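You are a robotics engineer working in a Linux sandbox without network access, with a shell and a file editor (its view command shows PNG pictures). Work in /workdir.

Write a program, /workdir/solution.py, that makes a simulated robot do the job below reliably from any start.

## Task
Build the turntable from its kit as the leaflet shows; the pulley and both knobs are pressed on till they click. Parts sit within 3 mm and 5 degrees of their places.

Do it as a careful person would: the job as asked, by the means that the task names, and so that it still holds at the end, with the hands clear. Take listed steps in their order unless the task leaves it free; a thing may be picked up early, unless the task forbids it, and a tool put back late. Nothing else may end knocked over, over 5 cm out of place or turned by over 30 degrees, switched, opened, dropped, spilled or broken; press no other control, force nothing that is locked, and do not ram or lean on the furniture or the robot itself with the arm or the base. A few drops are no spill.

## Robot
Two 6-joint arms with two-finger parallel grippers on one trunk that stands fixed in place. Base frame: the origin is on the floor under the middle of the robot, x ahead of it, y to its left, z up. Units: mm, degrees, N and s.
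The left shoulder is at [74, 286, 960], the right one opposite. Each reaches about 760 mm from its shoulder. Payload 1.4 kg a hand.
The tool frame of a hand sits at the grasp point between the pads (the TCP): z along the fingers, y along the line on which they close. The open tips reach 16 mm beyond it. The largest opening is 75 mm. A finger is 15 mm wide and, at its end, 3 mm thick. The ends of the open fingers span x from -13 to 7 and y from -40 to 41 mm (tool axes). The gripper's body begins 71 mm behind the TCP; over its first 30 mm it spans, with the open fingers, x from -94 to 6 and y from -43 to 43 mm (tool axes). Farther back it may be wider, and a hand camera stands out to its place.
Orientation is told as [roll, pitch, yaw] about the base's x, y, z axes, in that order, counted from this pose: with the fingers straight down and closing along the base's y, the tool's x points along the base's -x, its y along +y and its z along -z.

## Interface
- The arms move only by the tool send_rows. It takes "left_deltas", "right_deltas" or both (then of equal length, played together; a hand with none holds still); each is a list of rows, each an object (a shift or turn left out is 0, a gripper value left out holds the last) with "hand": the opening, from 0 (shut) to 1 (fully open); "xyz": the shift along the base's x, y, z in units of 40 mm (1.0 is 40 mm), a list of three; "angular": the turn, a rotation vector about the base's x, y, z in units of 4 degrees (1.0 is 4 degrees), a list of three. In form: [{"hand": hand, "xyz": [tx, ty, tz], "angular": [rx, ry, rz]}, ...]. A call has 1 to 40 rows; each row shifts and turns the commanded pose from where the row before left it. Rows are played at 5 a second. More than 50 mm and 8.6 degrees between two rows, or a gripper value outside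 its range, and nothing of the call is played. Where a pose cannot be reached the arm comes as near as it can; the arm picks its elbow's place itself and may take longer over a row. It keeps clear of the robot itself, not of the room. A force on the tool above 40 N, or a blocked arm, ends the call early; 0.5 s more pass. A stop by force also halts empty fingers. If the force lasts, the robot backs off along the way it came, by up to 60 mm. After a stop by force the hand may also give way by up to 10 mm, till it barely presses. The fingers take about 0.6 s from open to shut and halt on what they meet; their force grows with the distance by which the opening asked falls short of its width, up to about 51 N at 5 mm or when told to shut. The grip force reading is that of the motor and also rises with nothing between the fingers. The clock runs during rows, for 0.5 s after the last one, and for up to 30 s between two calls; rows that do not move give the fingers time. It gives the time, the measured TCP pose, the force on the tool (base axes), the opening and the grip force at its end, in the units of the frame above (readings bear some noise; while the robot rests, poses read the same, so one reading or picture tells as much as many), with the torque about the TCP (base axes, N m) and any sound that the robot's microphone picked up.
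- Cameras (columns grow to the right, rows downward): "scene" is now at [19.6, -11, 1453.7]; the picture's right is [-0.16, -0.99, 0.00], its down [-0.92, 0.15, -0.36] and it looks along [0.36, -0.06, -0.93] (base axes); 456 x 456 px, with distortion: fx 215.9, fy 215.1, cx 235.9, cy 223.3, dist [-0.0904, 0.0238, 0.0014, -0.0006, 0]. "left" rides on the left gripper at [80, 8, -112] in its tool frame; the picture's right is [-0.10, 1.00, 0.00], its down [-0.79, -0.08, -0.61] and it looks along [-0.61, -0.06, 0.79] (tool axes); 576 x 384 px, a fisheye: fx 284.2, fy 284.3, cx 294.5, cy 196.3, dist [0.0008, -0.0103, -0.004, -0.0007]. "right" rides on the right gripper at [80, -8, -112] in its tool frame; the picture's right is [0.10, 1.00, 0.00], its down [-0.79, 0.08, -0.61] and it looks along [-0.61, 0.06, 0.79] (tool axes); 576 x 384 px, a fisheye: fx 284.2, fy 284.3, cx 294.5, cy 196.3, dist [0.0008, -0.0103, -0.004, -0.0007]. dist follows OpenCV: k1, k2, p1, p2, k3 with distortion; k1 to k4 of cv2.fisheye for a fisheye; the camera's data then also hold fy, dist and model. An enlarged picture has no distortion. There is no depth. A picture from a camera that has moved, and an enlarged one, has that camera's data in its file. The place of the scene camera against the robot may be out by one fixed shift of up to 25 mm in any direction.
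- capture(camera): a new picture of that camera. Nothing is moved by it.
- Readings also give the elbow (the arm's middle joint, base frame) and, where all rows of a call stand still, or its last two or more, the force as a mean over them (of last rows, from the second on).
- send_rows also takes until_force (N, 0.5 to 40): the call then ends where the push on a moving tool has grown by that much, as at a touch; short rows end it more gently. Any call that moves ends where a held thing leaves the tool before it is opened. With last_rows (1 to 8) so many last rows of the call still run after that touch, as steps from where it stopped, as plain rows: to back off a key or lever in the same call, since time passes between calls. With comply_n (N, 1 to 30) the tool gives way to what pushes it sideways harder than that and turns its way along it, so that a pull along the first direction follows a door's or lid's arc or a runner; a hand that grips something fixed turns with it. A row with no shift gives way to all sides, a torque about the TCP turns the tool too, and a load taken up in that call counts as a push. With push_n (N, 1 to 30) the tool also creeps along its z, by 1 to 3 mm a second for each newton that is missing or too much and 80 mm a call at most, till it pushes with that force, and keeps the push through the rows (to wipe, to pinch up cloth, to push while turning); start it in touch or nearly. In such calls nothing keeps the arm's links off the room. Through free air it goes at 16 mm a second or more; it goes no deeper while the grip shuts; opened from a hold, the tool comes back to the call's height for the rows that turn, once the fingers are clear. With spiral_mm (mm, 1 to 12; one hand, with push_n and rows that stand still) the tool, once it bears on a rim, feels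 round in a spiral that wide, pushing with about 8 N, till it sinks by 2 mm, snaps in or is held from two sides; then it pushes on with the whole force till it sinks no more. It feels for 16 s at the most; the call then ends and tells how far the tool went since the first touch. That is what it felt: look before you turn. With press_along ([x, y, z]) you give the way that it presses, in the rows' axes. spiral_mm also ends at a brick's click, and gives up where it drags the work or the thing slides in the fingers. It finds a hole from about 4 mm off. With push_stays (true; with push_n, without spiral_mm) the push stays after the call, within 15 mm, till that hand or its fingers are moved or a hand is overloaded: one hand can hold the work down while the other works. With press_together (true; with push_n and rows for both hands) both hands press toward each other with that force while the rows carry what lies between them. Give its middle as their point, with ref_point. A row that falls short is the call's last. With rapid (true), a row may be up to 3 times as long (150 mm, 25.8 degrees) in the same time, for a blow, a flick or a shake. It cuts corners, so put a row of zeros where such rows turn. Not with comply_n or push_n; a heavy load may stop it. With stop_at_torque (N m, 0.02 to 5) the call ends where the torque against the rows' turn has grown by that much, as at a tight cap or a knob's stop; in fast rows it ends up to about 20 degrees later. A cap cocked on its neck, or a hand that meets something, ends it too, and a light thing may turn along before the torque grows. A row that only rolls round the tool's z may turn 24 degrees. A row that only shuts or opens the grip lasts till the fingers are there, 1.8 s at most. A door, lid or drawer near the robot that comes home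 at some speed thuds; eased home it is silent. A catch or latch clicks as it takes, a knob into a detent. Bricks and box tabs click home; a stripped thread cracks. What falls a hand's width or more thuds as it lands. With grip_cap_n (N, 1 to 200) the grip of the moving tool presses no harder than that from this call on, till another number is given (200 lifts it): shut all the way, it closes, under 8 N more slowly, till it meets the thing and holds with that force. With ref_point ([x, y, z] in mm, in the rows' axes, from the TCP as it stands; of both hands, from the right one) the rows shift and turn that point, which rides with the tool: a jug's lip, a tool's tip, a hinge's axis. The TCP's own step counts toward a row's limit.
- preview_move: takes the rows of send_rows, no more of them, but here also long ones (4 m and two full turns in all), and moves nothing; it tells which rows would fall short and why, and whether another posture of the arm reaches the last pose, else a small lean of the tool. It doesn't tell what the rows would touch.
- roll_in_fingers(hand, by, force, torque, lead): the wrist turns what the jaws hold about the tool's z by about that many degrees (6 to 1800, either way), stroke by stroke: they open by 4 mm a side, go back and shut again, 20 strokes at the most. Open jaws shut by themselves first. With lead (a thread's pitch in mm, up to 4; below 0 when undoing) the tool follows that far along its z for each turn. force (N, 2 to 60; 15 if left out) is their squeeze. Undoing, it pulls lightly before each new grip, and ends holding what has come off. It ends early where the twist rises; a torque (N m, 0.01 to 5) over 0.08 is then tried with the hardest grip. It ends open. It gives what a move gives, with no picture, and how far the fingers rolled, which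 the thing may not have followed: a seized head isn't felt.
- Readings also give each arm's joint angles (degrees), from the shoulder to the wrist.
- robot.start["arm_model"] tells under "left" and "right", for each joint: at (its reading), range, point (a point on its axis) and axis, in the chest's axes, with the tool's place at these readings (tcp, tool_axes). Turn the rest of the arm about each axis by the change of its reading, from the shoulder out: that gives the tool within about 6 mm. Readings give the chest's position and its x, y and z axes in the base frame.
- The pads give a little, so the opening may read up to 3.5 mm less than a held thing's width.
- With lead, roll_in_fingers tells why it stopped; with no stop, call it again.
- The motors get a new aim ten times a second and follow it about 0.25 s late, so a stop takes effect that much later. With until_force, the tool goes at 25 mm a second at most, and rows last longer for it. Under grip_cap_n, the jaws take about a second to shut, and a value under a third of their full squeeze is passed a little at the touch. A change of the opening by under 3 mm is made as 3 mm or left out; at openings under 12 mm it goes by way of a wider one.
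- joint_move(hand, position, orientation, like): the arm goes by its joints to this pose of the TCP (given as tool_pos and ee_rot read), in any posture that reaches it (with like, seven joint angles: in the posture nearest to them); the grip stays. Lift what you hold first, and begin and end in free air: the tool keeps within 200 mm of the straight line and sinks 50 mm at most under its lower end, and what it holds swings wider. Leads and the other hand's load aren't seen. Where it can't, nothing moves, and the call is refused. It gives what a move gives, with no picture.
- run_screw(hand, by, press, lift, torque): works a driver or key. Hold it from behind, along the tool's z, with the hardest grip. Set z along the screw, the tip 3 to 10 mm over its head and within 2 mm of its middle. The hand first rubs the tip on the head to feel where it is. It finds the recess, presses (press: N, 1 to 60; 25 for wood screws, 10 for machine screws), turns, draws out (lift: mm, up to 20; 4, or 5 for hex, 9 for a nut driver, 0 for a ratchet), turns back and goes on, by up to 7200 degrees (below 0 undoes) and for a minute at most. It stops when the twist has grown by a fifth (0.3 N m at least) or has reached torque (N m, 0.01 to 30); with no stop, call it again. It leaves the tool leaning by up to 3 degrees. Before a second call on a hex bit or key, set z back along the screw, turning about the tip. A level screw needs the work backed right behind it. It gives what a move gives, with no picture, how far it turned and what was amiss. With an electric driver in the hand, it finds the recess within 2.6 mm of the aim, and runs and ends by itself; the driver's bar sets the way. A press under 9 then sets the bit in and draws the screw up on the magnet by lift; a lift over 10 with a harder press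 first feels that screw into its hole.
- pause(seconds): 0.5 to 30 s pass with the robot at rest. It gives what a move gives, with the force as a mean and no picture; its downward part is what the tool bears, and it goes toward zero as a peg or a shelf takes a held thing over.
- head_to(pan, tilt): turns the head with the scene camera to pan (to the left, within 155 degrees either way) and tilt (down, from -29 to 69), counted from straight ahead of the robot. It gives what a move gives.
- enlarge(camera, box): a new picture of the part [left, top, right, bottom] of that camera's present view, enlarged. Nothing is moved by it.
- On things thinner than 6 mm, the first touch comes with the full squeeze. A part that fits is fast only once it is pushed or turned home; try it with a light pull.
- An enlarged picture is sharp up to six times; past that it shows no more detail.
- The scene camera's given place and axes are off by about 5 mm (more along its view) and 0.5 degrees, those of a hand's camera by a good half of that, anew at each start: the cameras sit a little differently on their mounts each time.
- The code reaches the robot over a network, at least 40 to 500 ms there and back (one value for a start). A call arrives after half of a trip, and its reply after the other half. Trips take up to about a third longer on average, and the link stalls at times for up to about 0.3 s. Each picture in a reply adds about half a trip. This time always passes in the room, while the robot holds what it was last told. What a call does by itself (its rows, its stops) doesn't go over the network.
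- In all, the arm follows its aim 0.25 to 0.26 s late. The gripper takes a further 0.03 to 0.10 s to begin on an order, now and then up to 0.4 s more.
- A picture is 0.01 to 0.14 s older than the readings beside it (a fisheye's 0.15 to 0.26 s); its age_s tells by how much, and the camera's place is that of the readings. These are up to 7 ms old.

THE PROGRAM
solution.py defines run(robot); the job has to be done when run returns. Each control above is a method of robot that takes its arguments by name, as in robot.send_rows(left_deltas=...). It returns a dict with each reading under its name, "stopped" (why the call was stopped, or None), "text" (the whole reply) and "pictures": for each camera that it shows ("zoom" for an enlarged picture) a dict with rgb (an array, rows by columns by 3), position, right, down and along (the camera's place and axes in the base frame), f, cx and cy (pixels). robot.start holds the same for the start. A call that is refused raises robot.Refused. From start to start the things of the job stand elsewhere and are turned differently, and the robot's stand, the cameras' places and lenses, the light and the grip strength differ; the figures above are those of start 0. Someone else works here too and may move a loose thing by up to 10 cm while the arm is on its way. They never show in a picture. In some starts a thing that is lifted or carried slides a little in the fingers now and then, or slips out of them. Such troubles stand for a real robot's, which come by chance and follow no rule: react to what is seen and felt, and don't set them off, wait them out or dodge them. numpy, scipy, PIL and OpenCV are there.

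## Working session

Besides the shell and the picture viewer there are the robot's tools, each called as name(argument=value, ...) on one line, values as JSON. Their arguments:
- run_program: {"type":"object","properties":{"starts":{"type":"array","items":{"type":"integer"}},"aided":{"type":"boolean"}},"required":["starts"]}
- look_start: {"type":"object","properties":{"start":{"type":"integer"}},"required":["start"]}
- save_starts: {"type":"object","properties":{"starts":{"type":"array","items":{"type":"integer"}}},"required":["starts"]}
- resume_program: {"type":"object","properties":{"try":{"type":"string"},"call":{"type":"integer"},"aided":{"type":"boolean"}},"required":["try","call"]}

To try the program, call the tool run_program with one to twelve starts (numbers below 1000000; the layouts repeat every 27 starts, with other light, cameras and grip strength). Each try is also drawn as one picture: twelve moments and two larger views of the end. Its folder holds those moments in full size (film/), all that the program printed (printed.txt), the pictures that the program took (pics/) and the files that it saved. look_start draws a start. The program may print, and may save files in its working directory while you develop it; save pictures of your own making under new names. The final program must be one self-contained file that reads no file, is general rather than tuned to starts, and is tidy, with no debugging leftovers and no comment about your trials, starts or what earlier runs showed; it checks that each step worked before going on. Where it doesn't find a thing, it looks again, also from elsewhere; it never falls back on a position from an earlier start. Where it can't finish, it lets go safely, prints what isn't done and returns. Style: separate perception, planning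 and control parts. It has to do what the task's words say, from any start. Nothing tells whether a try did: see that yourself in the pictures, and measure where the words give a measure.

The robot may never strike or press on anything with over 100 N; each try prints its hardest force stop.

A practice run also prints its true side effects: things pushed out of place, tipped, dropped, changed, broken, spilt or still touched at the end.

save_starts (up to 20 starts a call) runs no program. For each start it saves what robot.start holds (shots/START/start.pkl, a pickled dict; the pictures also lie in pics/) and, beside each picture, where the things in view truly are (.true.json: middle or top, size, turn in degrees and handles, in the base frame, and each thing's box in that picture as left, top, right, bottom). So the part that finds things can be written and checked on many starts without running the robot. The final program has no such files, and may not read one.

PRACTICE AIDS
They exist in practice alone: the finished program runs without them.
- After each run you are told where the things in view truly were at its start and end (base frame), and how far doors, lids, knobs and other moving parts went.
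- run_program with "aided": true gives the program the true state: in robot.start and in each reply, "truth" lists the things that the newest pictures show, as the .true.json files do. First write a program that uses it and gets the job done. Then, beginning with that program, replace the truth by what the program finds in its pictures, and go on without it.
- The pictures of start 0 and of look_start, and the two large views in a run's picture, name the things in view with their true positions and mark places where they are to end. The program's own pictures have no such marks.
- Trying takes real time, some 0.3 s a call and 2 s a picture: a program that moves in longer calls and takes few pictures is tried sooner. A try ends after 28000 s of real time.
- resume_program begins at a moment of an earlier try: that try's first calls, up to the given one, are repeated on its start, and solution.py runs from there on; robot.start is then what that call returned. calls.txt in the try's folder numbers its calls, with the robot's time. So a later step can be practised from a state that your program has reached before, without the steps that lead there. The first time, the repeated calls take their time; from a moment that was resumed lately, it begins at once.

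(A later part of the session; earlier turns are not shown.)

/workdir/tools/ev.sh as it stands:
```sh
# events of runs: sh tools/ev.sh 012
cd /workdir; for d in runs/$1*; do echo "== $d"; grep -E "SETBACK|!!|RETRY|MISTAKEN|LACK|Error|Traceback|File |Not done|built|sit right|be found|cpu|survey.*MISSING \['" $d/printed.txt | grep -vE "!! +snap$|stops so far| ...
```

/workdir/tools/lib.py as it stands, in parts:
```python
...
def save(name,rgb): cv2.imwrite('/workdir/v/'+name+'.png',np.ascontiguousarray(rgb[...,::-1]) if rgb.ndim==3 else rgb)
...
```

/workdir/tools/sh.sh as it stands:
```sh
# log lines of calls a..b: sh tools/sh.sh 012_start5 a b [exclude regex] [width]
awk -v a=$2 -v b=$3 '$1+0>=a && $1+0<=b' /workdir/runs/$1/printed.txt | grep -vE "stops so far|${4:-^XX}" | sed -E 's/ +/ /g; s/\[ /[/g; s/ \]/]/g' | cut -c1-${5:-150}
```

run_program(starts=[163,164,165,166,167,168,169,170,171,172,173,174])

```text
start 163: the program ran to its end; ended at 1217 s after 752 calls; force stops 0; side effects: none; picture: runs/035_start163/film.png
truly, at the start (base frame, mm): turntable plinth middle [515.0, 83.0, 797.0], turned 6.0 degrees; brass bearing middle [442.0, -90.0, 774.0], turned -65.0 degrees; steel spindle middle [487.0, -276.0, 793.0], turned -51.0 degrees; spoked platter middle [445.0, 350.0, 766.0], turned -90.0 degrees; cork mat middle [712.0, 319.0, 766.0], turned -175.0 degrees; record weight middle [380.0, -327.0, 772.0], turned 135.0 degrees; blue motor middle [545.0, -268.0, 782.0], turned 166.0 degrees; idler wheel middle [687.0, -321.0, 764.0], turned 0.0 degrees; arm pillar middle [529.0, -88.0, 796.0], turned -110.0 degrees; arm rest middle [550.0, -220.0, 793.0], turned -90.0 degrees; tone arm middle [617.0, -238.0, 771.0], turned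 170.0 degrees; counterweight ring middle [627.0, -400.0, 762.0], turned -123.0 degrees; brass pulley middle [382.0, -384.0, 767.0], turned 154.0 degrees; cream knob middle [379.0, -89.0, 767.0], turned 147.0 degrees; cream knob middle [372.0, -195.0, 767.0], turned -7.0 degrees; turntable kit board middle [535.0, 50.0, 766.0], turned -90.0 degrees
truly, at the end (base frame, mm): turntable plinth middle [515.0, 83.0, 797.0], turned 6.0 degrees; spoked platter middle [482.0, 66.0, 822.0], turned -173.0 degrees; cork mat middle [482.0, 66.0, 836.0], turned 152.0 degrees; record weight middle [482.0, 67.0, 857.0], turned 172.0 degrees; blue motor middle [397.0, 155.0, 804.0], turned 162.0 degrees; idler wheel middle [403.0, 131.0, 822.0], turned 76.0 degrees; arm pillar middle [616.0, 156.0, 818.0], turned -124.0 degrees; arm rest middle [625.0, 75.0, 815.0], turned 7.0 degrees; tone arm middle [629.0, 95.0, 845.0], turned 7.0 degrees; counterweight ring middle [613.0, 188.0, 846.0], turned -87.0 degrees; brass pulley middle [397.0, 155.0, 823.0], turned -165.0 degrees; cream knob middle [398.0, -23.0, 809.0], turned -176.0 degrees; cream knob middle [597.0, 0.0, 809.0], turned 51.0 degrees

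start 164: the program ran to its end; ended at 1234 s after 733 calls; force stops 0; side effects: none; picture: runs/035_start164/film.png
truly, at the start (base frame, mm): turntable plinth middle [465.0, 50.0, 797.0], turned -90.0 degrees; brass bearing middle [402.0, -203.0, 774.0], turned 15.0 degrees; steel spindle middle [463.0, -299.0, 793.0], turned -109.0 degrees; spoked platter middle [395.0, 350.0, 766.0], turned -90.0 degrees; cork mat middle [659.0, 337.0, 766.0], turned -89.0 degrees; record weight middle [298.0, -227.0, 772.0], turned 69.0 degrees; blue motor middle [462.0, -237.0, 782.0], turned -81.0 degrees; idler wheel middle [364.0, -369.0, 764.0], turned -49.0 degrees; arm pillar middle [635.0, 22.0, 796.0], turned 153.0 degrees; arm rest middle [500.0, -220.0, 793.0], turned -90.0 degrees; tone arm middle [586.0, -253.0, 771.0], turned 0.0 degrees; counterweight ring middle [306.0, -88.0, 766.0], turned -76.0 degrees; brass pulley middle [299.0, -157.0, 767.0], turned -52.0 degrees; cream knob middle [573.0, -411.0, 762.0], turned -166.0 degrees; cream knob middle [377.0, -129.0, 767.0], turned -161.0 degrees; turntable kit board middle [485.0, 50.0, 766.0], turned -90.0 degrees
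truly, at the end (base frame, mm): turntable plinth middle [465.0, 50.0, 797.0], turned -90.0 degrees; steel spindle middle [453.0, 85.0, 823.0], turned -79.0 degrees; spoked platter middle [453.0, 85.0, 822.0], turned 180.0 degrees; cork mat middle [453.0, 85.0, 836.0], turned -129.0 degrees; record weight middle [453.0, 86.0, 857.0], turned 149.0 degrees; blue motor middle [550.0, 160.0, 804.0], turned -31.0 degrees; idler wheel middle [525.0, 157.0, 822.0], turned -50.0 degrees; arm pillar middle [527.0, -58.0, 818.0], turned 142.0 degrees; arm rest middle [445.0, -58.0, 815.0], turned -90.0 degrees; tone arm middle [464.0, -64.0, 845.0], turned -90.0 degrees; counterweight ring middle [559.0, -59.0, 846.0], turned -156.0 degrees; brass pulley middle [550.0, 160.0, 823.0], turned -82.0 degrees; cream knob middle [373.0, -22.0, 809.0], turned -81.0 degrees; cream knob middle [373.0, 178.0, 809.0], turned -101.0 degrees

start 165: the program ran to its end; ended at 1015 s after 716 calls; force stops 0; side effects: none; picture: runs/035_start165/film.png
truly, at the start (base frame, mm): turntable plinth middle [494.0, 20.0, 797.0], turned -176.0 degrees; brass bearing middle [363.0, -308.0, 774.0], turned 103.0 degrees; steel spindle middle [339.0, -137.0, 784.0], turned 121.0 degrees; spoked platter middle [445.0, 300.0, 766.0], turned -90.0 degrees; cork mat middle [678.0, 312.0, 766.0], turned -168.0 degrees; record weight middle [358.0, -383.0, 772.0], turned 109.0 degrees; blue motor middle [704.0, -309.0, 782.0], turned -46.0 degrees; idler wheel middle [429.0, -349.0, 764.0], turned 169.0 degrees; arm pillar middle [442.0, -173.0, 796.0], turned 58.0 degrees; arm rest middle [550.0, -270.0, 793.0], turned -90.0 degrees; tone arm middle [636.0, -303.0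, 771.0], turned 0.0 degrees; counterweight ring middle [327.0, -211.0, 762.0], turned 84.0 degrees; brass pulley middle [485.0, -329.0, 767.0], turned 96.0 degrees; cream knob middle [607.0, -448.0, 763.0], turned -84.0 degrees; cream knob middle [496.0, -374.0, 767.0], turned 110.0 degrees; turntable kit board middle [535.0, 0.0, 766.0], turned -90.0 degrees
truly, at the end (base frame, mm): turntable plinth middle [494.0, 20.0, 797.0], turned -176.0 degrees; steel spindle middle [528.0, 34.0, 823.0], turned 145.0 degrees; spoked platter middle [528.0, 34.0, 822.0], turned -86.0 degrees; cork mat middle [529.0, 34.0, 836.0], turned 157.0 degrees; record weight middle [529.0, 34.0, 857.0], turned 133.0 degrees; blue motor middle [610.0, -56.0, 804.0], turned 8.0 degrees; idler wheel middle [605.0, -32.0, 822.0], turned -166.0 degrees; arm pillar middle [391.0, -49.0, 818.0], turned 2.0 degrees; arm rest middle [385.0, 32.0, 815.0], turned 5.0 degrees; tone arm middle [381.0, 14.0, 845.0], turned -176.0 degrees; counterweight ring middle [393.0, -80.0, 846.0], turned 81.0 degrees; brass pulley middle [610.0, -56.0, 823.0], turned 160.0 degrees; cream knob middle [416.0, 107.0, 809.0], turned 26.0 degrees; cream knob middle [615.0, 121.0, 809.0], turned -136.0 degrees

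start 166: the program ran to its end; ended at 1324 s after 1018 calls; force stops 0; side effects: none; picture: runs/035_start166/film.png
truly, at the start (base frame, mm): turntable plinth middle [520.0, 10.0, 797.0], turned 80.0 degrees; brass bearing middle [356.0, -356.0, 774.0], turned 1.0 degrees; steel spindle middle [290.0, -378.0, 784.0], turned -150.0 degrees; spoked platter middle [439.0, 341.0, 766.0], turned -143.0 degrees; cork mat middle [671.0, 293.0, 766.0], turned 90.0 degrees; record weight middle [354.0, -417.0, 772.0], turned -10.0 degrees; blue motor middle [429.0, -345.0, 782.0], turned -64.0 degrees; idler wheel middle [650.0, -348.0, 764.0], turned 132.0 degrees; arm pillar middle [643.0, -198.0, 796.0], turned -115.0 degrees; arm rest middle [500.0, -270.0, 793.0], turned -90.0 degrees; tone arm middle [586.0, -303.0, 771.0], turned 0.0 degrees; counterweight ring middle [504.0, -317.0, 766.0], turned 22.0 degrees; brass pulley middle [303.0, -129.0, 767.0], turned -14.0 degrees; cream knob middle [387.0, -260.0, 767.0], turned 11.0 degrees; cream knob middle [286.0, -273.0, 763.0], turned 172.0 degrees; turntable kit board middle [485.0, 0.0, 766.0], turned -90.0 degrees
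truly, at the end (base frame, mm): turntable plinth middle [520.0, 10.0, 797.0], turned 80.0 degrees; steel spindle middle [527.0, -27.0, 823.0], turned -6.0 degrees; spoked platter middle [527.0, -28.0, 822.0], turned 170.0 degrees; cork mat middle [527.0, -28.0, 836.0], turned 62.0 degrees; record weight middle [527.0, -28.0, 857.0], turned 42.0 degrees; blue motor middle [418.0, -83.0, 804.0], turned 15.0 degrees; idler wheel middle [443.0, -84.0, 822.0], turned 142.0 degrees; arm pillar middle [478.0, 127.0, 818.0], turned -73.0 degrees; arm rest middle [559.0, 113.0, 815.0], turned 79.0 degrees; tone arm middle [542.0, 121.0, 845.0], turned 79.0 degrees; counterweight ring middle [448.0, 134.0, 846.0], turned -1.0 degrees; brass pulley middle [418.0, -83.0, 823.0], turned -147.0 degrees; cream knob middle [589.0, -132.0, 809.0], turned 21.0 degrees; cream knob middle [623.0, 65.0, 809.0], turned -76.0 degrees

start 167: the program ran to its end; ended at 872 s after 654 calls; force stops 0; side effects: none; picture: runs/035_start167/film.png
truly, at the start (base frame, mm): turntable plinth middle [415.0, 0.0, 797.0], turned -90.0 degrees; brass bearing middle [374.0, -193.0, 774.0], turned -41.0 degrees; steel spindle middle [328.0, -435.0, 793.0], turned 148.0 degrees; spoked platter middle [341.0, 358.0, 766.0], turned 3.0 degrees; cork mat middle [533.0, 371.0, 766.0], turned -176.0 degrees; record weight middle [308.0, -316.0, 772.0], turned 82.0 degrees; blue motor middle [591.0, -158.0, 782.0], turned 111.0 degrees; idler wheel middle [408.0, -381.0, 764.0], turned 32.0 degrees; arm pillar middle [253.0, 21.0, 796.0], turned 46.0 degrees; arm rest middle [450.0, -270.0, 793.0], turned -90.0 degrees; tone arm middle [536.0, -303.0, 771.0], turned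 0.0 degrees; counterweight ring middle [589.0, -301.0, 766.0], turned -175.0 degrees; brass pulley middle [446.0, -449.0, 758.0], turned 120.0 degrees; cream knob middle [340.0, -248.0, 767.0], turned 166.0 degrees; cream knob middle [489.0, -369.0, 767.0], turned -38.0 degrees; turntable kit board middle [435.0, 0.0, 766.0], turned -90.0 degrees
truly, at the end (base frame, mm): turntable plinth middle [415.0, 0.0, 797.0], turned -90.0 degrees; steel spindle middle [403.0, 36.0, 823.0], turned -82.0 degrees; spoked platter middle [403.0, 36.0, 822.0], turned -90.0 degrees; cork mat middle [403.0, 35.0, 836.0], turned -176.0 degrees; record weight middle [403.0, 36.0, 857.0], turned 172.0 degrees; blue motor middle [500.0, 110.0, 804.0], turned 121.0 degrees; idler wheel middle [475.0, 107.0, 822.0], turned 93.0 degrees; arm pillar middle [477.0, -108.0, 818.0], turned 76.0 degrees; arm rest middle [395.0, -108.0, 815.0], turned -90.0 degrees; tone arm middle [413.0, -114.0, 845.0], turned -90.0 degrees; counterweight ring middle [507.0, -108.0, 846.0], turned 135.0 degrees; brass pulley middle [500.0, 110.0, 823.0], turned -110.0 degrees; cream knob middle [323.0, -72.0, 809.0], turned 176.0 degrees; cream knob middle [323.0, 128.0, 809.0], turned 141.0 degrees

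start 168: the program ran to its end; ended at 975 s after 650 calls; force stops 0; side effects: none; picture: runs/035_start168/film.png
truly, at the start (base frame, mm): turntable plinth middle [465.0, 0.0, 797.0], turned -90.0 degrees; brass bearing middle [444.0, -399.0, 774.0], turned 147.0 degrees; steel spindle middle [638.0, -291.0, 793.0], turned 0.0 degrees; spoked platter middle [395.0, 300.0, 766.0], turned -90.0 degrees; cork mat middle [619.0, 358.0, 766.0], turned -158.0 degrees; record weight middle [375.0, -447.0, 770.0], turned 3.0 degrees; blue motor middle [307.0, -71.0, 782.0], turned 27.0 degrees; idler wheel middle [302.0, -428.0, 764.0], turned -6.0 degrees; arm pillar middle [650.0, 28.0, 796.0], turned -117.0 degrees; arm rest middle [500.0, -270.0, 793.0], turned -90.0 degrees; tone arm middle [586.0, -303.0, 771.0], turned 0.0 degrees; counterweight ring middle [550.0, -447.0, 763.0], turned 35.0 degrees; brass pulley middle [451.0, -297.0, 767.0], turned 179.0 degrees; cream knob middle [300.0, -143.0, 767.0], turned 157.0 degrees; cream knob middle [337.0, -301.0, 767.0], turned 84.0 degrees; turntable kit board middle [485.0, 0.0, 766.0], turned -90.0 degrees
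truly, at the end (base frame, mm): turntable plinth middle [465.0, 0.0, 797.0], turned -90.0 degrees; steel spindle middle [453.0, 34.0, 823.0], turned 40.0 degrees; spoked platter middle [452.0, 34.0, 822.0], turned 180.0 degrees; cork mat middle [453.0, 34.0, 836.0], turned 163.0 degrees; record weight middle [453.0, 35.0, 857.0], turned 113.0 degrees; idler wheel middle [525.0, 107.0, 822.0], turned -15.0 degrees; arm pillar middle [527.0, -108.0, 818.0], turned -118.0 degrees; arm rest middle [445.0, -108.0, 815.0], turned -90.0 degrees; tone arm middle [464.0, -114.0, 845.0], turned -90.0 degrees; counterweight ring middle [557.0, -107.0, 846.0], turned 101.0 degrees; brass pulley middle [550.0, 110.0, 823.0], turned 159.0 degrees; cream knob middle [373.0, 128.0, 809.0], turned 117.0 degrees; cream knob middle [373.0, -72.0, 809.0], turned -135.0 degrees

start 169: the program ran to its end; ended at 1172 s after 735 calls; force stops 0; side effects: none; picture: runs/035_start169/film.png
truly, at the start (base frame, mm): turntable plinth middle [534.0, -16.0, 797.0], turned 178.0 degrees; brass bearing middle [444.0, -567.0, 764.0], turned -5.0 degrees; steel spindle middle [341.0, -460.0, 793.0], turned 23.0 degrees; spoked platter middle [441.0, 206.0, 766.0], turned -90.0 degrees; cork mat middle [680.0, 278.0, 766.0], turned 64.0 degrees; record weight middle [433.0, -211.0, 772.0], turned 157.0 degrees; blue motor middle [345.0, -281.0, 782.0], turned -71.0 degrees; idler wheel middle [503.0, -283.0, 764.0], turned 75.0 degrees; arm pillar middle [342.0, -45.0, 796.0], turned -30.0 degrees; arm rest middle [542.0, -364.0, 793.0], turned -90.0 degrees; tone arm middle [628.0, -398.0, 771.0], turned 0.0 degrees; counterweight ring middle [350.0, -352.0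, 766.0], turned 21.0 degrees; brass pulley middle [374.0, -394.0, 767.0], turned -127.0 degrees; cream knob middle [690.0, -399.0, 767.0], turned -87.0 degrees; cream knob middle [401.0, -295.0, 767.0], turned -133.0 degrees; turntable kit board middle [529.0, -94.0, 766.0], turned -90.0 degrees
truly, at the end (base frame, mm): turntable plinth middle [534.0, -16.0, 797.0], turned 178.0 degrees; steel spindle middle [570.0, -5.0, 823.0], turned 2.0 degrees; spoked platter middle [570.0, -5.0, 822.0], turned -92.0 degrees; cork mat middle [570.0, -5.0, 836.0], turned 33.0 degrees; record weight middle [570.0, -6.0, 857.0], turned -175.0 degrees; blue motor middle [641.0, -104.0, 804.0], turned -85.0 degrees; idler wheel middle [640.0, -80.0, 822.0], turned 164.0 degrees; arm pillar middle [424.0, -75.0, 818.0], turned -91.0 degrees; arm rest middle [428.0, 7.0, 815.0], turned -2.0 degrees; tone arm middle [421.0, -11.0, 845.0], turned 178.0 degrees; counterweight ring middle [423.0, -106.0, 846.0], turned -160.0 degrees; brass pulley middle [641.0, -104.0, 823.0], turned -152.0 degrees; cream knob middle [665.0, 72.0, 809.0], turned -105.0 degrees

start 170: the program ran to its end; ended at 1032 s after 700 calls; force stops 0; side effects: none; picture: runs/035_start170/film.png
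truly, at the start (base frame, mm): turntable plinth middle [539.0, -116.0, 797.0], turned 174.0 degrees; brass bearing middle [436.0, -302.0, 774.0], turned -90.0 degrees; steel spindle middle [499.0, -424.0, 793.0], turned 108.0 degrees; spoked platter middle [449.0, 244.0, 766.0], turned -89.0 degrees; cork mat middle [675.0, 195.0, 766.0], turned 76.0 degrees; record weight middle [419.0, -499.0, 772.0], turned 19.0 degrees; blue motor middle [348.0, -412.0, 782.0], turned 82.0 degrees; idler wheel middle [576.0, -532.0, 764.0], turned 85.0 degrees; arm pillar middle [686.0, -278.0, 796.0], turned -71.0 degrees; arm rest middle [550.0, -370.0, 793.0], turned -90.0 degrees; tone arm middle [636.0, -403.0, 771.0], turned 0.0 degrees; counterweight ring middle [462.0, -378.0, 766.0], turned 88.0 degrees; brass pulley middle [346.0, -227.0, 767.0], turned 80.0 degrees; cream knob middle [572.0, -416.0, 767.0], turned -145.0 degrees; cream knob middle [712.0, -443.0, 767.0], turned 52.0 degrees; turntable kit board middle [535.0, -100.0, 766.0], turned -90.0 degrees
truly, at the end (base frame, mm): turntable plinth middle [539.0, -116.0, 797.0], turned 174.0 degrees; steel spindle middle [576.0, -107.0, 823.0], turned 82.0 degrees; spoked platter middle [576.0, -107.0, 822.0], turned -96.0 degrees; cork mat middle [576.0, -107.0, 836.0], turned 51.0 degrees; record weight middle [575.0, -108.0, 857.0], turned 74.0 degrees; blue motor middle [640.0, -211.0, 804.0], turned 107.0 degrees; idler wheel middle [640.0, -186.0, 822.0], turned 120.0 degrees; arm pillar middle [426.0, -167.0, 818.0], turned -56.0 degrees; arm rest middle [434.0, -86.0, 815.0], turned -6.0 degrees; tone arm middle [426.0, -103.0, 845.0], turned 175.0 degrees; counterweight ring middle [424.0, -197.0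, 846.0], turned 162.0 degrees; brass pulley middle [640.0, -211.0, 823.0], turned 75.0 degrees; cream knob middle [676.0, -37.0, 809.0], turned 169.0 degrees; cream knob middle [477.0, -17.0, 809.0], turned 94.0 degrees

start 171: the program ran to its end; ended at 1057 s after 659 calls; force stops 0; side effects: none; picture: runs/035_start171/film.png
truly, at the start (base frame, mm): turntable plinth middle [415.0, 100.0, 797.0], turned -90.0 degrees; brass bearing middle [506.0, -137.0, 774.0], turned -156.0 degrees; steel spindle middle [351.0, -279.0, 793.0], turned 88.0 degrees; spoked platter middle [337.0, 373.0, 766.0], turned 10.0 degrees; cork mat middle [564.0, 453.0, 766.0], turned -41.0 degrees; record weight middle [264.0, -257.0, 772.0], turned -125.0 degrees; blue motor middle [318.0, -121.0, 782.0], turned -25.0 degrees; idler wheel middle [265.0, 11.0, 764.0], turned -3.0 degrees; arm pillar middle [599.0, 158.0, 796.0], turned -47.0 degrees; arm rest middle [450.0, -170.0, 793.0], turned -90.0 degrees; tone arm middle [579.0, -38.0, 771.0], turned -6.0 degrees; counterweight ring middle [265.0, -114.0, 766.0], turned -173.0 degrees; brass pulley middle [525.0, -359.0, 758.0], turned -165.0 degrees; cream knob middle [517.0, -263.0, 767.0], turned -68.0 degrees; cream knob middle [417.0, -323.0, 767.0], turned 112.0 degrees; turntable kit board middle [435.0, 100.0, 766.0], turned -90.0 degrees
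truly, at the end (base frame, mm): turntable plinth middle [415.0, 100.0, 797.0], turned -90.0 degrees; spoked platter middle [402.0, 134.0, 822.0], turned 0.0 degrees; cork mat middle [402.0, 135.0, 836.0], turned 19.0 degrees; record weight middle [402.0, 134.0, 857.0], turned -75.0 degrees; blue motor middle [500.0, 210.0, 804.0], turned -35.0 degrees; idler wheel middle [474.0, 207.0, 822.0], turned 137.0 degrees; arm pillar middle [477.0, -8.0, 818.0], turned -67.0 degrees; arm rest middle [395.0, -8.0, 815.0], turned -90.0 degrees; tone arm middle [414.0, -13.0, 845.0], turned -91.0 degrees; counterweight ring middle [509.0, -9.0, 846.0], turned -123.0 degrees; brass pulley middle [500.0, 210.0, 823.0], turned 47.0 degrees; cream knob middle [323.0, 228.0, 809.0], turned -18.0 degrees; cream knob middle [323.0, 28.0, 809.0], turned -168.0 degrees

start 172: the program ran to its end; ended at 1125 s after 688 calls; force stops 0; side effects: none; picture: runs/035_start172/film.png
truly, at the start (base frame, mm): turntable plinth middle [465.0, 50.0, 797.0], turned -90.0 degrees; brass bearing middle [335.0, -268.0, 774.0], turned -119.0 degrees; steel spindle middle [429.0, -256.0, 793.0], turned 93.0 degrees; spoked platter middle [395.0, 350.0, 766.0], turned -90.0 degrees; cork mat middle [609.0, 381.0, 766.0], turned 41.0 degrees; record weight middle [349.0, -370.0, 772.0], turned -26.0 degrees; blue motor middle [633.0, 54.0, 782.0], turned -157.0 degrees; idler wheel middle [428.0, -149.0, 764.0], turned 56.0 degrees; arm pillar middle [759.0, -244.0, 764.0], turned -92.0 degrees; arm rest middle [500.0, -220.0, 793.0], turned -90.0 degrees; tone arm middle [586.0, -253.0, 771.0], turned 0.0 degrees; counterweight ring middle [340.0, -132.0, 766.0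], turned 168.0 degrees; brass pulley middle [532.0, -353.0, 767.0], turned 157.0 degrees; cream knob middle [309.0, -212.0, 767.0], turned -40.0 degrees; cream knob middle [658.0, -106.0, 767.0], turned 84.0 degrees; turntable kit board middle [485.0, 50.0, 766.0], turned -90.0 degrees
truly, at the end (base frame, mm): turntable plinth middle [465.0, 50.0, 797.0], turned -90.0 degrees; steel spindle middle [453.0, 84.0, 823.0], turned 130.0 degrees; spoked platter middle [453.0, 84.0, 822.0], turned -90.0 degrees; cork mat middle [453.0, 84.0, 836.0], turned 12.0 degrees; record weight middle [452.0, 84.0, 857.0], turned 34.0 degrees; idler wheel middle [525.0, 157.0, 822.0], turned 86.0 degrees; arm pillar middle [527.0, -58.0, 818.0], turned 34.0 degrees; arm rest middle [445.0, -58.0, 815.0], turned -90.0 degrees; tone arm middle [464.0, -64.0, 845.0], turned -89.0 degrees; counterweight ring middle [558.0, -57.0, 846.0], turned 132.0 degrees; brass pulley middle [550.0, 160.0, 823.0], turned -162.0 degrees; cream knob middle [373.0, 178.0, 809.0], turned 6.0 degrees; cream knob middle [373.0, -22.0, 809.0], turned 105.0 degrees

start 173: the program ran to its end; ended at 1156 s after 651 calls; force stops 0; side effects: none; picture: runs/035_start173/film.png
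truly, at the start (base frame, mm): turntable plinth middle [415.0, -100.0, 797.0], turned -90.0 degrees; brass bearing middle [254.0, 8.0, 774.0], turned -135.0 degrees; steel spindle middle [453.0, -545.0, 784.0], turned -114.0 degrees; spoked platter middle [345.0, 200.0, 766.0], turned -90.0 degrees; cork mat middle [609.0, 246.0, 766.0], turned -95.0 degrees; record weight middle [274.0, -497.0, 772.0], turned 74.0 degrees; blue motor middle [267.0, -193.0, 782.0], turned 166.0 degrees; idler wheel middle [329.0, -303.0, 764.0], turned -81.0 degrees; arm pillar middle [302.0, -429.0, 796.0], turned -28.0 degrees; arm rest middle [450.0, -370.0, 793.0], turned -90.0 degrees; tone arm middle [536.0, -403.0, 771.0], turned 0.0 degrees; counterweight ring middle [566.0, -267.0, 766.0], turned 11.0 degrees; brass pulley middle [390.0, -327.0, 767.0], turned 158.0 degrees; cream knob middle [257.0, -281.0, 767.0], turned -175.0 degrees; cream knob middle [541.0, -558.0, 762.0], turned 158.0 degrees; turntable kit board middle [435.0, -100.0, 766.0], turned -90.0 degrees
truly, at the end (base frame, mm): turntable plinth middle [415.0, -100.0, 797.0], turned -90.0 degrees; steel spindle middle [402.0, -65.0, 823.0], turned -71.0 degrees; spoked platter middle [402.0, -66.0, 822.0], turned -180.0 degrees; cork mat middle [402.0, -66.0, 836.0], turned -134.0 degrees; record weight middle [402.0, -66.0, 857.0], turned 134.0 degrees; blue motor middle [499.0, 9.0, 804.0], turned -114.0 degrees; idler wheel middle [475.0, 6.0, 822.0], turned 48.0 degrees; arm pillar middle [477.0, -208.0, 818.0], turned -7.0 degrees; arm rest middle [395.0, -208.0, 815.0], turned -90.0 degrees; tone arm middle [413.0, -213.0, 845.0], turned -90.0 degrees; counterweight ring middle [508.0, -207.0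, 846.0], turned -21.0 degrees; brass pulley middle [499.0, 9.0, 823.0], turned 139.0 degrees; cream knob middle [323.0, 28.0, 809.0], turned -74.0 degrees; cream knob middle [323.0, -172.0, 809.0], turned -45.0 degrees

start 174: the program ran to its end; ended at 1055 s after 687 calls; force stops 0; side effects: none; picture: runs/035_start174/film.png
truly, at the start (base frame, mm): turntable plinth middle [483.0, -33.0, 797.0], turned -163.0 degrees; brass bearing middle [400.0, -225.0, 774.0], turned 121.0 degrees; steel spindle middle [321.0, -489.0, 793.0], turned -174.0 degrees; spoked platter middle [398.0, 292.0, 766.0], turned 68.0 degrees; cork mat middle [642.0, 319.0, 766.0], turned -133.0 degrees; record weight middle [360.0, -414.0, 772.0], turned 70.0 degrees; blue motor middle [307.0, -252.0, 782.0], turned -97.0 degrees; idler wheel middle [291.0, -424.0, 763.0], turned 2.0 degrees; arm pillar middle [661.0, -389.0, 796.0], turned -176.0 degrees; arm rest middle [500.0, -320.0, 793.0], turned -90.0 degrees; tone arm middle [586.0, -353.0, 771.0], turned 0.0 degrees; counterweight ring middle [523.0, -446.0, 766.0], turned 132.0 degrees; cream knob middle [445.0, -500.0, 762.0], turned -155.0 degrees; cream knob middle [454.0, -291.0, 767.0], turned -110.0 degrees; turntable kit board middle [485.0, -50.0, 766.0], turned -90.0 degrees
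truly, at the end (base frame, mm): turntable plinth middle [483.0, -33.0, 797.0], turned -163.0 degrees; steel spindle middle [513.0, -11.0, 823.0], turned -104.0 degrees; spoked platter middle [512.0, -11.0, 822.0], turned 16.0 degrees; cork mat middle [512.0, -11.0, 836.0], turned -166.0 degrees; record weight middle [512.0, -11.0, 857.0], turned -84.0 degrees; blue motor middle [613.0, -82.0, 804.0], turned -90.0 degrees; idler wheel middle [603.0, -59.0, 822.0], turned -23.0 degrees; arm pillar middle [398.0, -123.0, 818.0], turned -138.0 degrees; arm rest middle [373.0, -45.0, 815.0], turned 17.0 degrees; tone arm middle [372.0, -65.0, 845.0], turned -161.0 degrees; counterweight ring middle [408.0, -152.0, 846.0], turned 148.0 degrees; brass pulley middle [613.0, -82.0, 823.0], turned -133.0 degrees; cream knob middle [579.0, 92.0, 809.0], turned -38.0 degrees; cream knob middle [388.0, 35.0, 809.0], turned -124.0 degrees
```

```bash
cd /workdir; sh tools/ev.sh 035 130 70; python tools/slips2.py | grep "^035"; grep -c "turntable is built" runs/035_*/printed.txt | tr '\n' ' ' | sed 's/runs.035_start//g; s/.printed.txt//g'
```

```text
== runs/035_start163
692x1122 !! stopped in row 33 (right hand): the held thing left the tool; the commanded
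693x1123 SETBACK the ring slipped out of the fingers
The turntable is built.
752x1217 cpu 251
== runs/035_start164
272x502 SETBACK the knob isn't where it was seen
The turntable is built.
733x1234 cpu 337
== runs/035_start165
127x184 RETRY motor
The turntable is built.
716x1015 cpu 233
== runs/035_start166
2x 169 238 RETRY spindle
4x 342 424 RETRY tone knob
910x1186 !! stopped in row 6 (right hand): the held thing left the tool; the commanded 
911x1188 SETBACK the weight slipped out of the fingers
The turntable is built.
1018 1324 cpu 308
== runs/035_start167
520x691 SETBACK the tone arm isn't where it was seen
The turntable is built.
654x872 cpu 195
== runs/035_start168
38x91 SETBACK the bearing isn't where it was seen
The turntable is built.
650x975 cpu 256
== runs/035_start169
2x 338 579 RETRY volume knob
The turntable is built.
735x1172 cpu 224
== runs/035_start170
507x750 RETRY rest
The turntable is built.
700x1032 cpu 208
== runs/035_start171
The turntable is built.
659x1056 cpu 236
== runs/035_start172
227x379 SETBACK the knob isn't where it was seen
The turntable is built.
688x1125 cpu 241
== runs/035_start173
370x704 SETBACK the platter isn't where it was seen
The turntable is built.
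651x1156 cpu 276
== runs/035_start174
The turntable is built.
687x1055 cpu 217
035/166 weight   row  6/40 v   3 vz  128 at [-129. -416.  120.] t1 -> d 3 t0
035/163 ring     row 33/40 v  51 vz   -2 at [ -53. -200.   44.] t26 -> d 13 t0
163:1 164:1 165:1 166:1 167:1 168:1 169:1 170:1 171:1 172:1 173:1 174:1 
```

View /workdir/runs/035_start169/film.png

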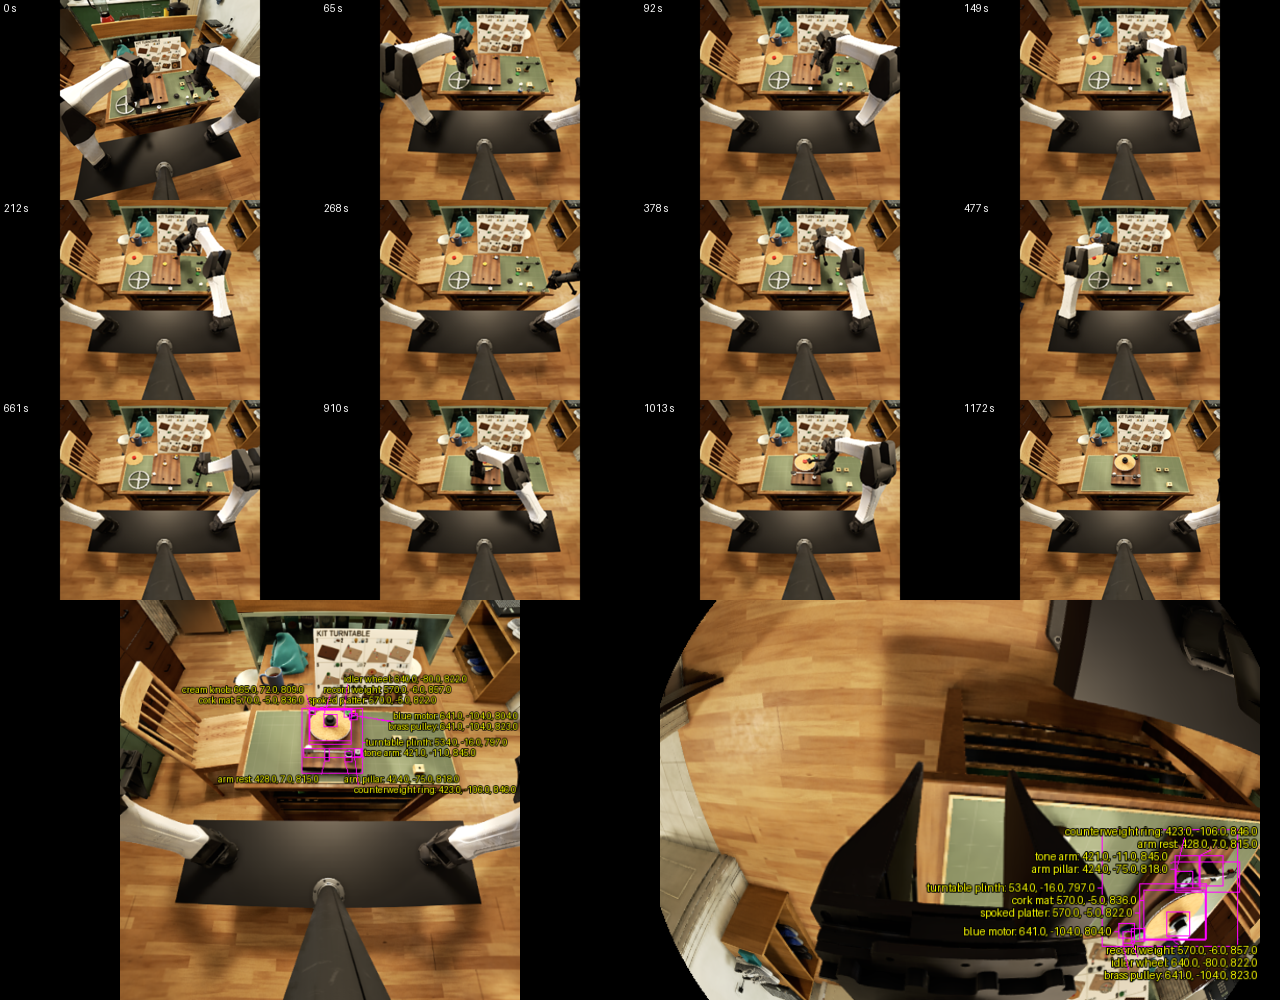

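```bash
cd /workdir && for r in 026 029 030 033 035; do echo $r $(cat runs/${r}_*/printed.txt | grep -c RETRY) $(grep -h RETRY runs/${r}_*/printed.txt | awk '{print $4}' | sort | uniq -c | tr '\n' ' '); done; python - <<'EOF'
from PIL import Image
import glob
f=sorted(glob.glob('runs/035_start169/film/*'))[-1]
a=Image.open(f).convert('RGB'); print(a.size)
L=sorted(glob.glob('runs/035_start169/pics/*_right.png')+glob.glob('runs/035_start169/pics/*_left.png'))
W=Image.new('RGB',(1500,768))
W.paste(a.crop((250,90,330,170)).resize((340,340),Image.BICUBIC),(0,0))
for k,i in enumerate((-1,-20,-26,-32)): W.paste(Image.open(L[i]),(345+577*(k%2),384*(k//2)))
W.save('v/a.png')
EOF
sh tools/sh.sh 035_start166 300 520 "loc|track|held" 150 | head -70
```

```text
026 8 3 spindle 5 tone
029 7 3 motor 1 pulley 1 rest 1 ring 1 spindle
030 6 1 motor 2 tone 3 volume
033 20 2 bearing 2 pillar 2 platter 5 pulley 2 rest 2 tone 5 volume
035 10 1 motor 1 rest 2 spindle 4 tone 2 volume
(640, 400)
 301 383 grip 22.8 55.5 [4.6 -0. 20.3] ax[-20. 0.1]
 304 385 next [103.5 -132. 41.7] t0.0 lean 20 True 0.0s
 310 395 seat #383 0.70/153 [103.9 -131.9 41.7] [0.4 0.1]
 322 403 lined [0.9 -0.6 2.2] [0.3 -0.2 0.1] 8
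 325 406 lower to 4.8 at [0.7 0.4 11.1] [0.2 0.1 0.1] F [2.3 1. 9.] 
 328 408 lower to 4.8 at [1.5 0.8 11.1] [0.3 -0.1 0.1] F [0.7 0.4 10.5] 
 331 409 lower to 4.8 at [2.2 1.3 11.1] [0.3 -0.4 -0.2] F [-2.2 -0.6 7.8] 
 334 413 lower to 4.8 at [2.9 1.7 11.] [0.1 -0.6 -0.2] F [0.8 0.5 8.5] 
 337 417 lower to 4.8 at [3.7 2.1 11.1] [0. -0.8 -0.3] F [-0.1 0.7 10.1] 
 340 420 lower to 4.8 at [4.6 2.5 11.] [0.4 -0.9 -0.2] F [1.8 0.5 6.9] 
 342 424 RETRY tone knob
 342 424 next [103.5 -132. 41.7] t0.0 lean 20 True 0.0s
 346 426 seat #430 0.69/144 [103.8 -131.8 41.7] [0.4 0.2]
 355 432 lined [0.2 0.5 -0.1] [-0.1 -0.1 -0.2] 6
 358 434 lower to 4.8 at [-0.4 0.4 11.1] [0.1 0.1 -0.1] F [-4.1 -0.3 5.9] 
 361 436 lower to 4.8 at [-0.8 0.8 11.1] [0.2 -0. -0.1] F [0.3 1.2 11.3] 
 364 438 lower to 4.8 at [-1.2 1.2 11.2] [0.2 -0. -0.] F [-2.9 -0.1 7.8] 
 367 442 lower to 4.8 at [-1.5 1.7 11.] [0.8 0.2 0.] F [-0.7 -0.7 11.] 
 370 446 lower to 4.8 at [-1.6 2.3 10.9] [0.8 0.1 0.1] F [0. 0.2 10.6] 
 373 450 lower to 4.8 at [-1.6 2.6 10.9] [0.7 0.3 0.2] F [-2.1 0.4 10.9] 
 375 453 RETRY tone knob
 375 453 next [103.5 -132. 41.7] t0.0 lean 21 True 0.0s
 379 455 seat #486 0.70/129 [103.8 -131.7 41.7] [0.3 0.3]
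 388 461 lined [0.4 -0.1 -0.1] [-0.1 -0.1 0.2] 6
 391 464 lower to 4.8 at [1.6 0.5 11.] [0.1 -0.4 0.3] F [0.9 0.1 7.7] 
 394 466 lower to 4.8 at [3.1 0.9 11.1] [0.3 -0.8 0.3] F [2.3 1.1 6.2] 
 397 468 lower to 4.8 at [4.5 1.4 11.2] [0.4 -1.2 0.3] F [0.9 0.8 7.4] 
 400 472 lower to 4.8 at [5.9 1.7 11.1] [0.4 -1.4 0.3] F [-2.3 -0.4 3.4] 
 403 476 lower to 4.8 at [7.3 2.1 11.2] [0.6 -1.9 0.2] F [1.3 0.2 6.4] 
 406 480 lower to 4.8 at [8.6 2.5 11.1] [0.6 -1.9 0.1] F [1.8 0.4 6.5] 
 408 483 RETRY tone knob
 408 483 next [103.5 -132. 41.7] t0.0 lean 21 True 0.0s
 412 485 seat #539 0.69/152 [103.9 -131.7 41.7] [0.5 0.3]
 421 491 lined [-0.4 -0. -0.3] [-0.3 -0.1 0.] 6
 424 494 lower to 4.8 at [0.6 0.3 11.] [0. -0.4 0.2] F [0.3 0.7 9.] 
 427 496 lower to 4.8 at [1.3 0.7 11.] [0.1 -0.6 0.2] F [-0.1 -0.1 9.9] 
 430 498 lower to 4.8 at [1.9 1. 11.1] [0. -0.5 0.3] F [-0.3 -0.2 9.6] 
 433 502 lower to 4.8 at [2.6 1.4 11.] [0.3 -0.6 0.3] F [-2.2 -0.1 7.7] 
 436 506 lower to 4.8 at [3.3 1.7 11.1] [0.4 -0.5 0.1] F [0.7 0.2 9.7] 
 439 509 lower to 4.8 at [4. 2.1 11.] [0.5 -0.8 0.1] F [0.5 0.8 7.6] 
 441 513 RETRY tone knob
 441 513 next [103.5 -132. 41.7] t0.0 lean 21 True 0.0s
 445 514 seat #600 0.70/136 [103.9 -131.7 41.7] [0.5 0.3]
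 448 516 lined [-0.5 -0.3 -1.6] [-0.3 0.4 -0.2] 2
 451 519 lower to 4.8 at [0.4 -0.2 3.9] [-0.5 0.5 0.2] F [-1.2 -0.5 -0.1] 
 452 521 lower to -0.3 at [0.4 -0.4 0.6] [-0.1 0. 0.2] F [2.6 1.3 4.2] 
 453 523 lower to -4.5 at [0.4 -0.1 -0.3] [-0. 0. 0.2] F [0.6 1.2 7.6] 
 456 525 press 6 F [0.5 0.7 7.7] over [5.5 2.2 7.4] at [0.2 0.7 0.7] 
 457 526 press 10 F [0.3 0.1 8.9] over [9.3 3.5 10.9] at [0.2 0.9 -0.1] 
 458 527 press 14 F [-1.4 -0.5 10.] over [12.8 4.4 13.8] at [-0.1 0.7 -1.4] 
 459 529 !! snap
 459 529 press 18 F [1.4 1. 15.2] over [15.6 5.6 16.6] at [-0.9 0.9 -2.8] CLICK
 464 534 check knob True #617 0.80/337 [-0.5 -0.1 1.4] 2.2
 464 534 leg knob left [7.5 0. 20.1] ax[-35. 0.] lean 30 cost 5.6 b 0 0.2s
 469 558 kinds knob 0.65 ring 0.16
 469 558 inspect True #620 0.27,0.82,0.66,0.66,0.42,0.43,0.16,0.17,0.20,0.20,0.12,0.13,0.09,0.09,0.20,0.21,0.18,0.20,0.21,0.21,0.27,0.28,0.23,0.22,0.2
 469 558 leg knob left [7.5 0. 20.1] ax[-35. 0.] lean 27 cost 5.1 b 0 0.1s
 485 582 grip 22.8 55.7 [7.5 0. 19.7] ax[-35. -0.]
 488 584 next [138.1 65. 41.7] t0.0 lean 35 True 0.0s
 495 601 seat #808 0.73/125 [138.1 65.2 41.7] [-0. 0.3]
 498 603 lined [0. -0.5 -2.6] [-0.2 -0.1 0.1] 2
 501 606 lower to 4.7 at [-0.4 -0.4 5.1] [-0. -0.1 0.2] F [2.2 -0.4 -0.3] 
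 502 608 lower to 0.3 at [0.5 -0. 1.6] [-0. -0.1 0.2] F [-1. 0.4 0.5] 
 503 610 lower to -4.5 at [0.4 -0.4 0.6] [-0.1 -0.3 0.2] F [-0.5 0.7 6.5] 
 506 612 press 6 F [-0.4 0. 9.8] over [8.5 -4.1 10.3] at [-0.1 -0.3 0.3] 
 507 614 press 10 F [0.1 1. 10.6] over [14. -6. 15.6] at [-0.5 0.4 -0.6] 
 508 615 !! snap
 508 615 press 14 F [-0.3 0. 13.5] over [19.4 -8.1 19.9] at [-1.2 0.9 -2.5] CLICK
 513 620 check knob True #823 0.67/337 [-0.5 0.5 1.] 0.2
 513 620 leg idler right [4.9 -0. 19.9] ax[-25. 0.] lean 25 cost 4.5 b 0 0.1s
```

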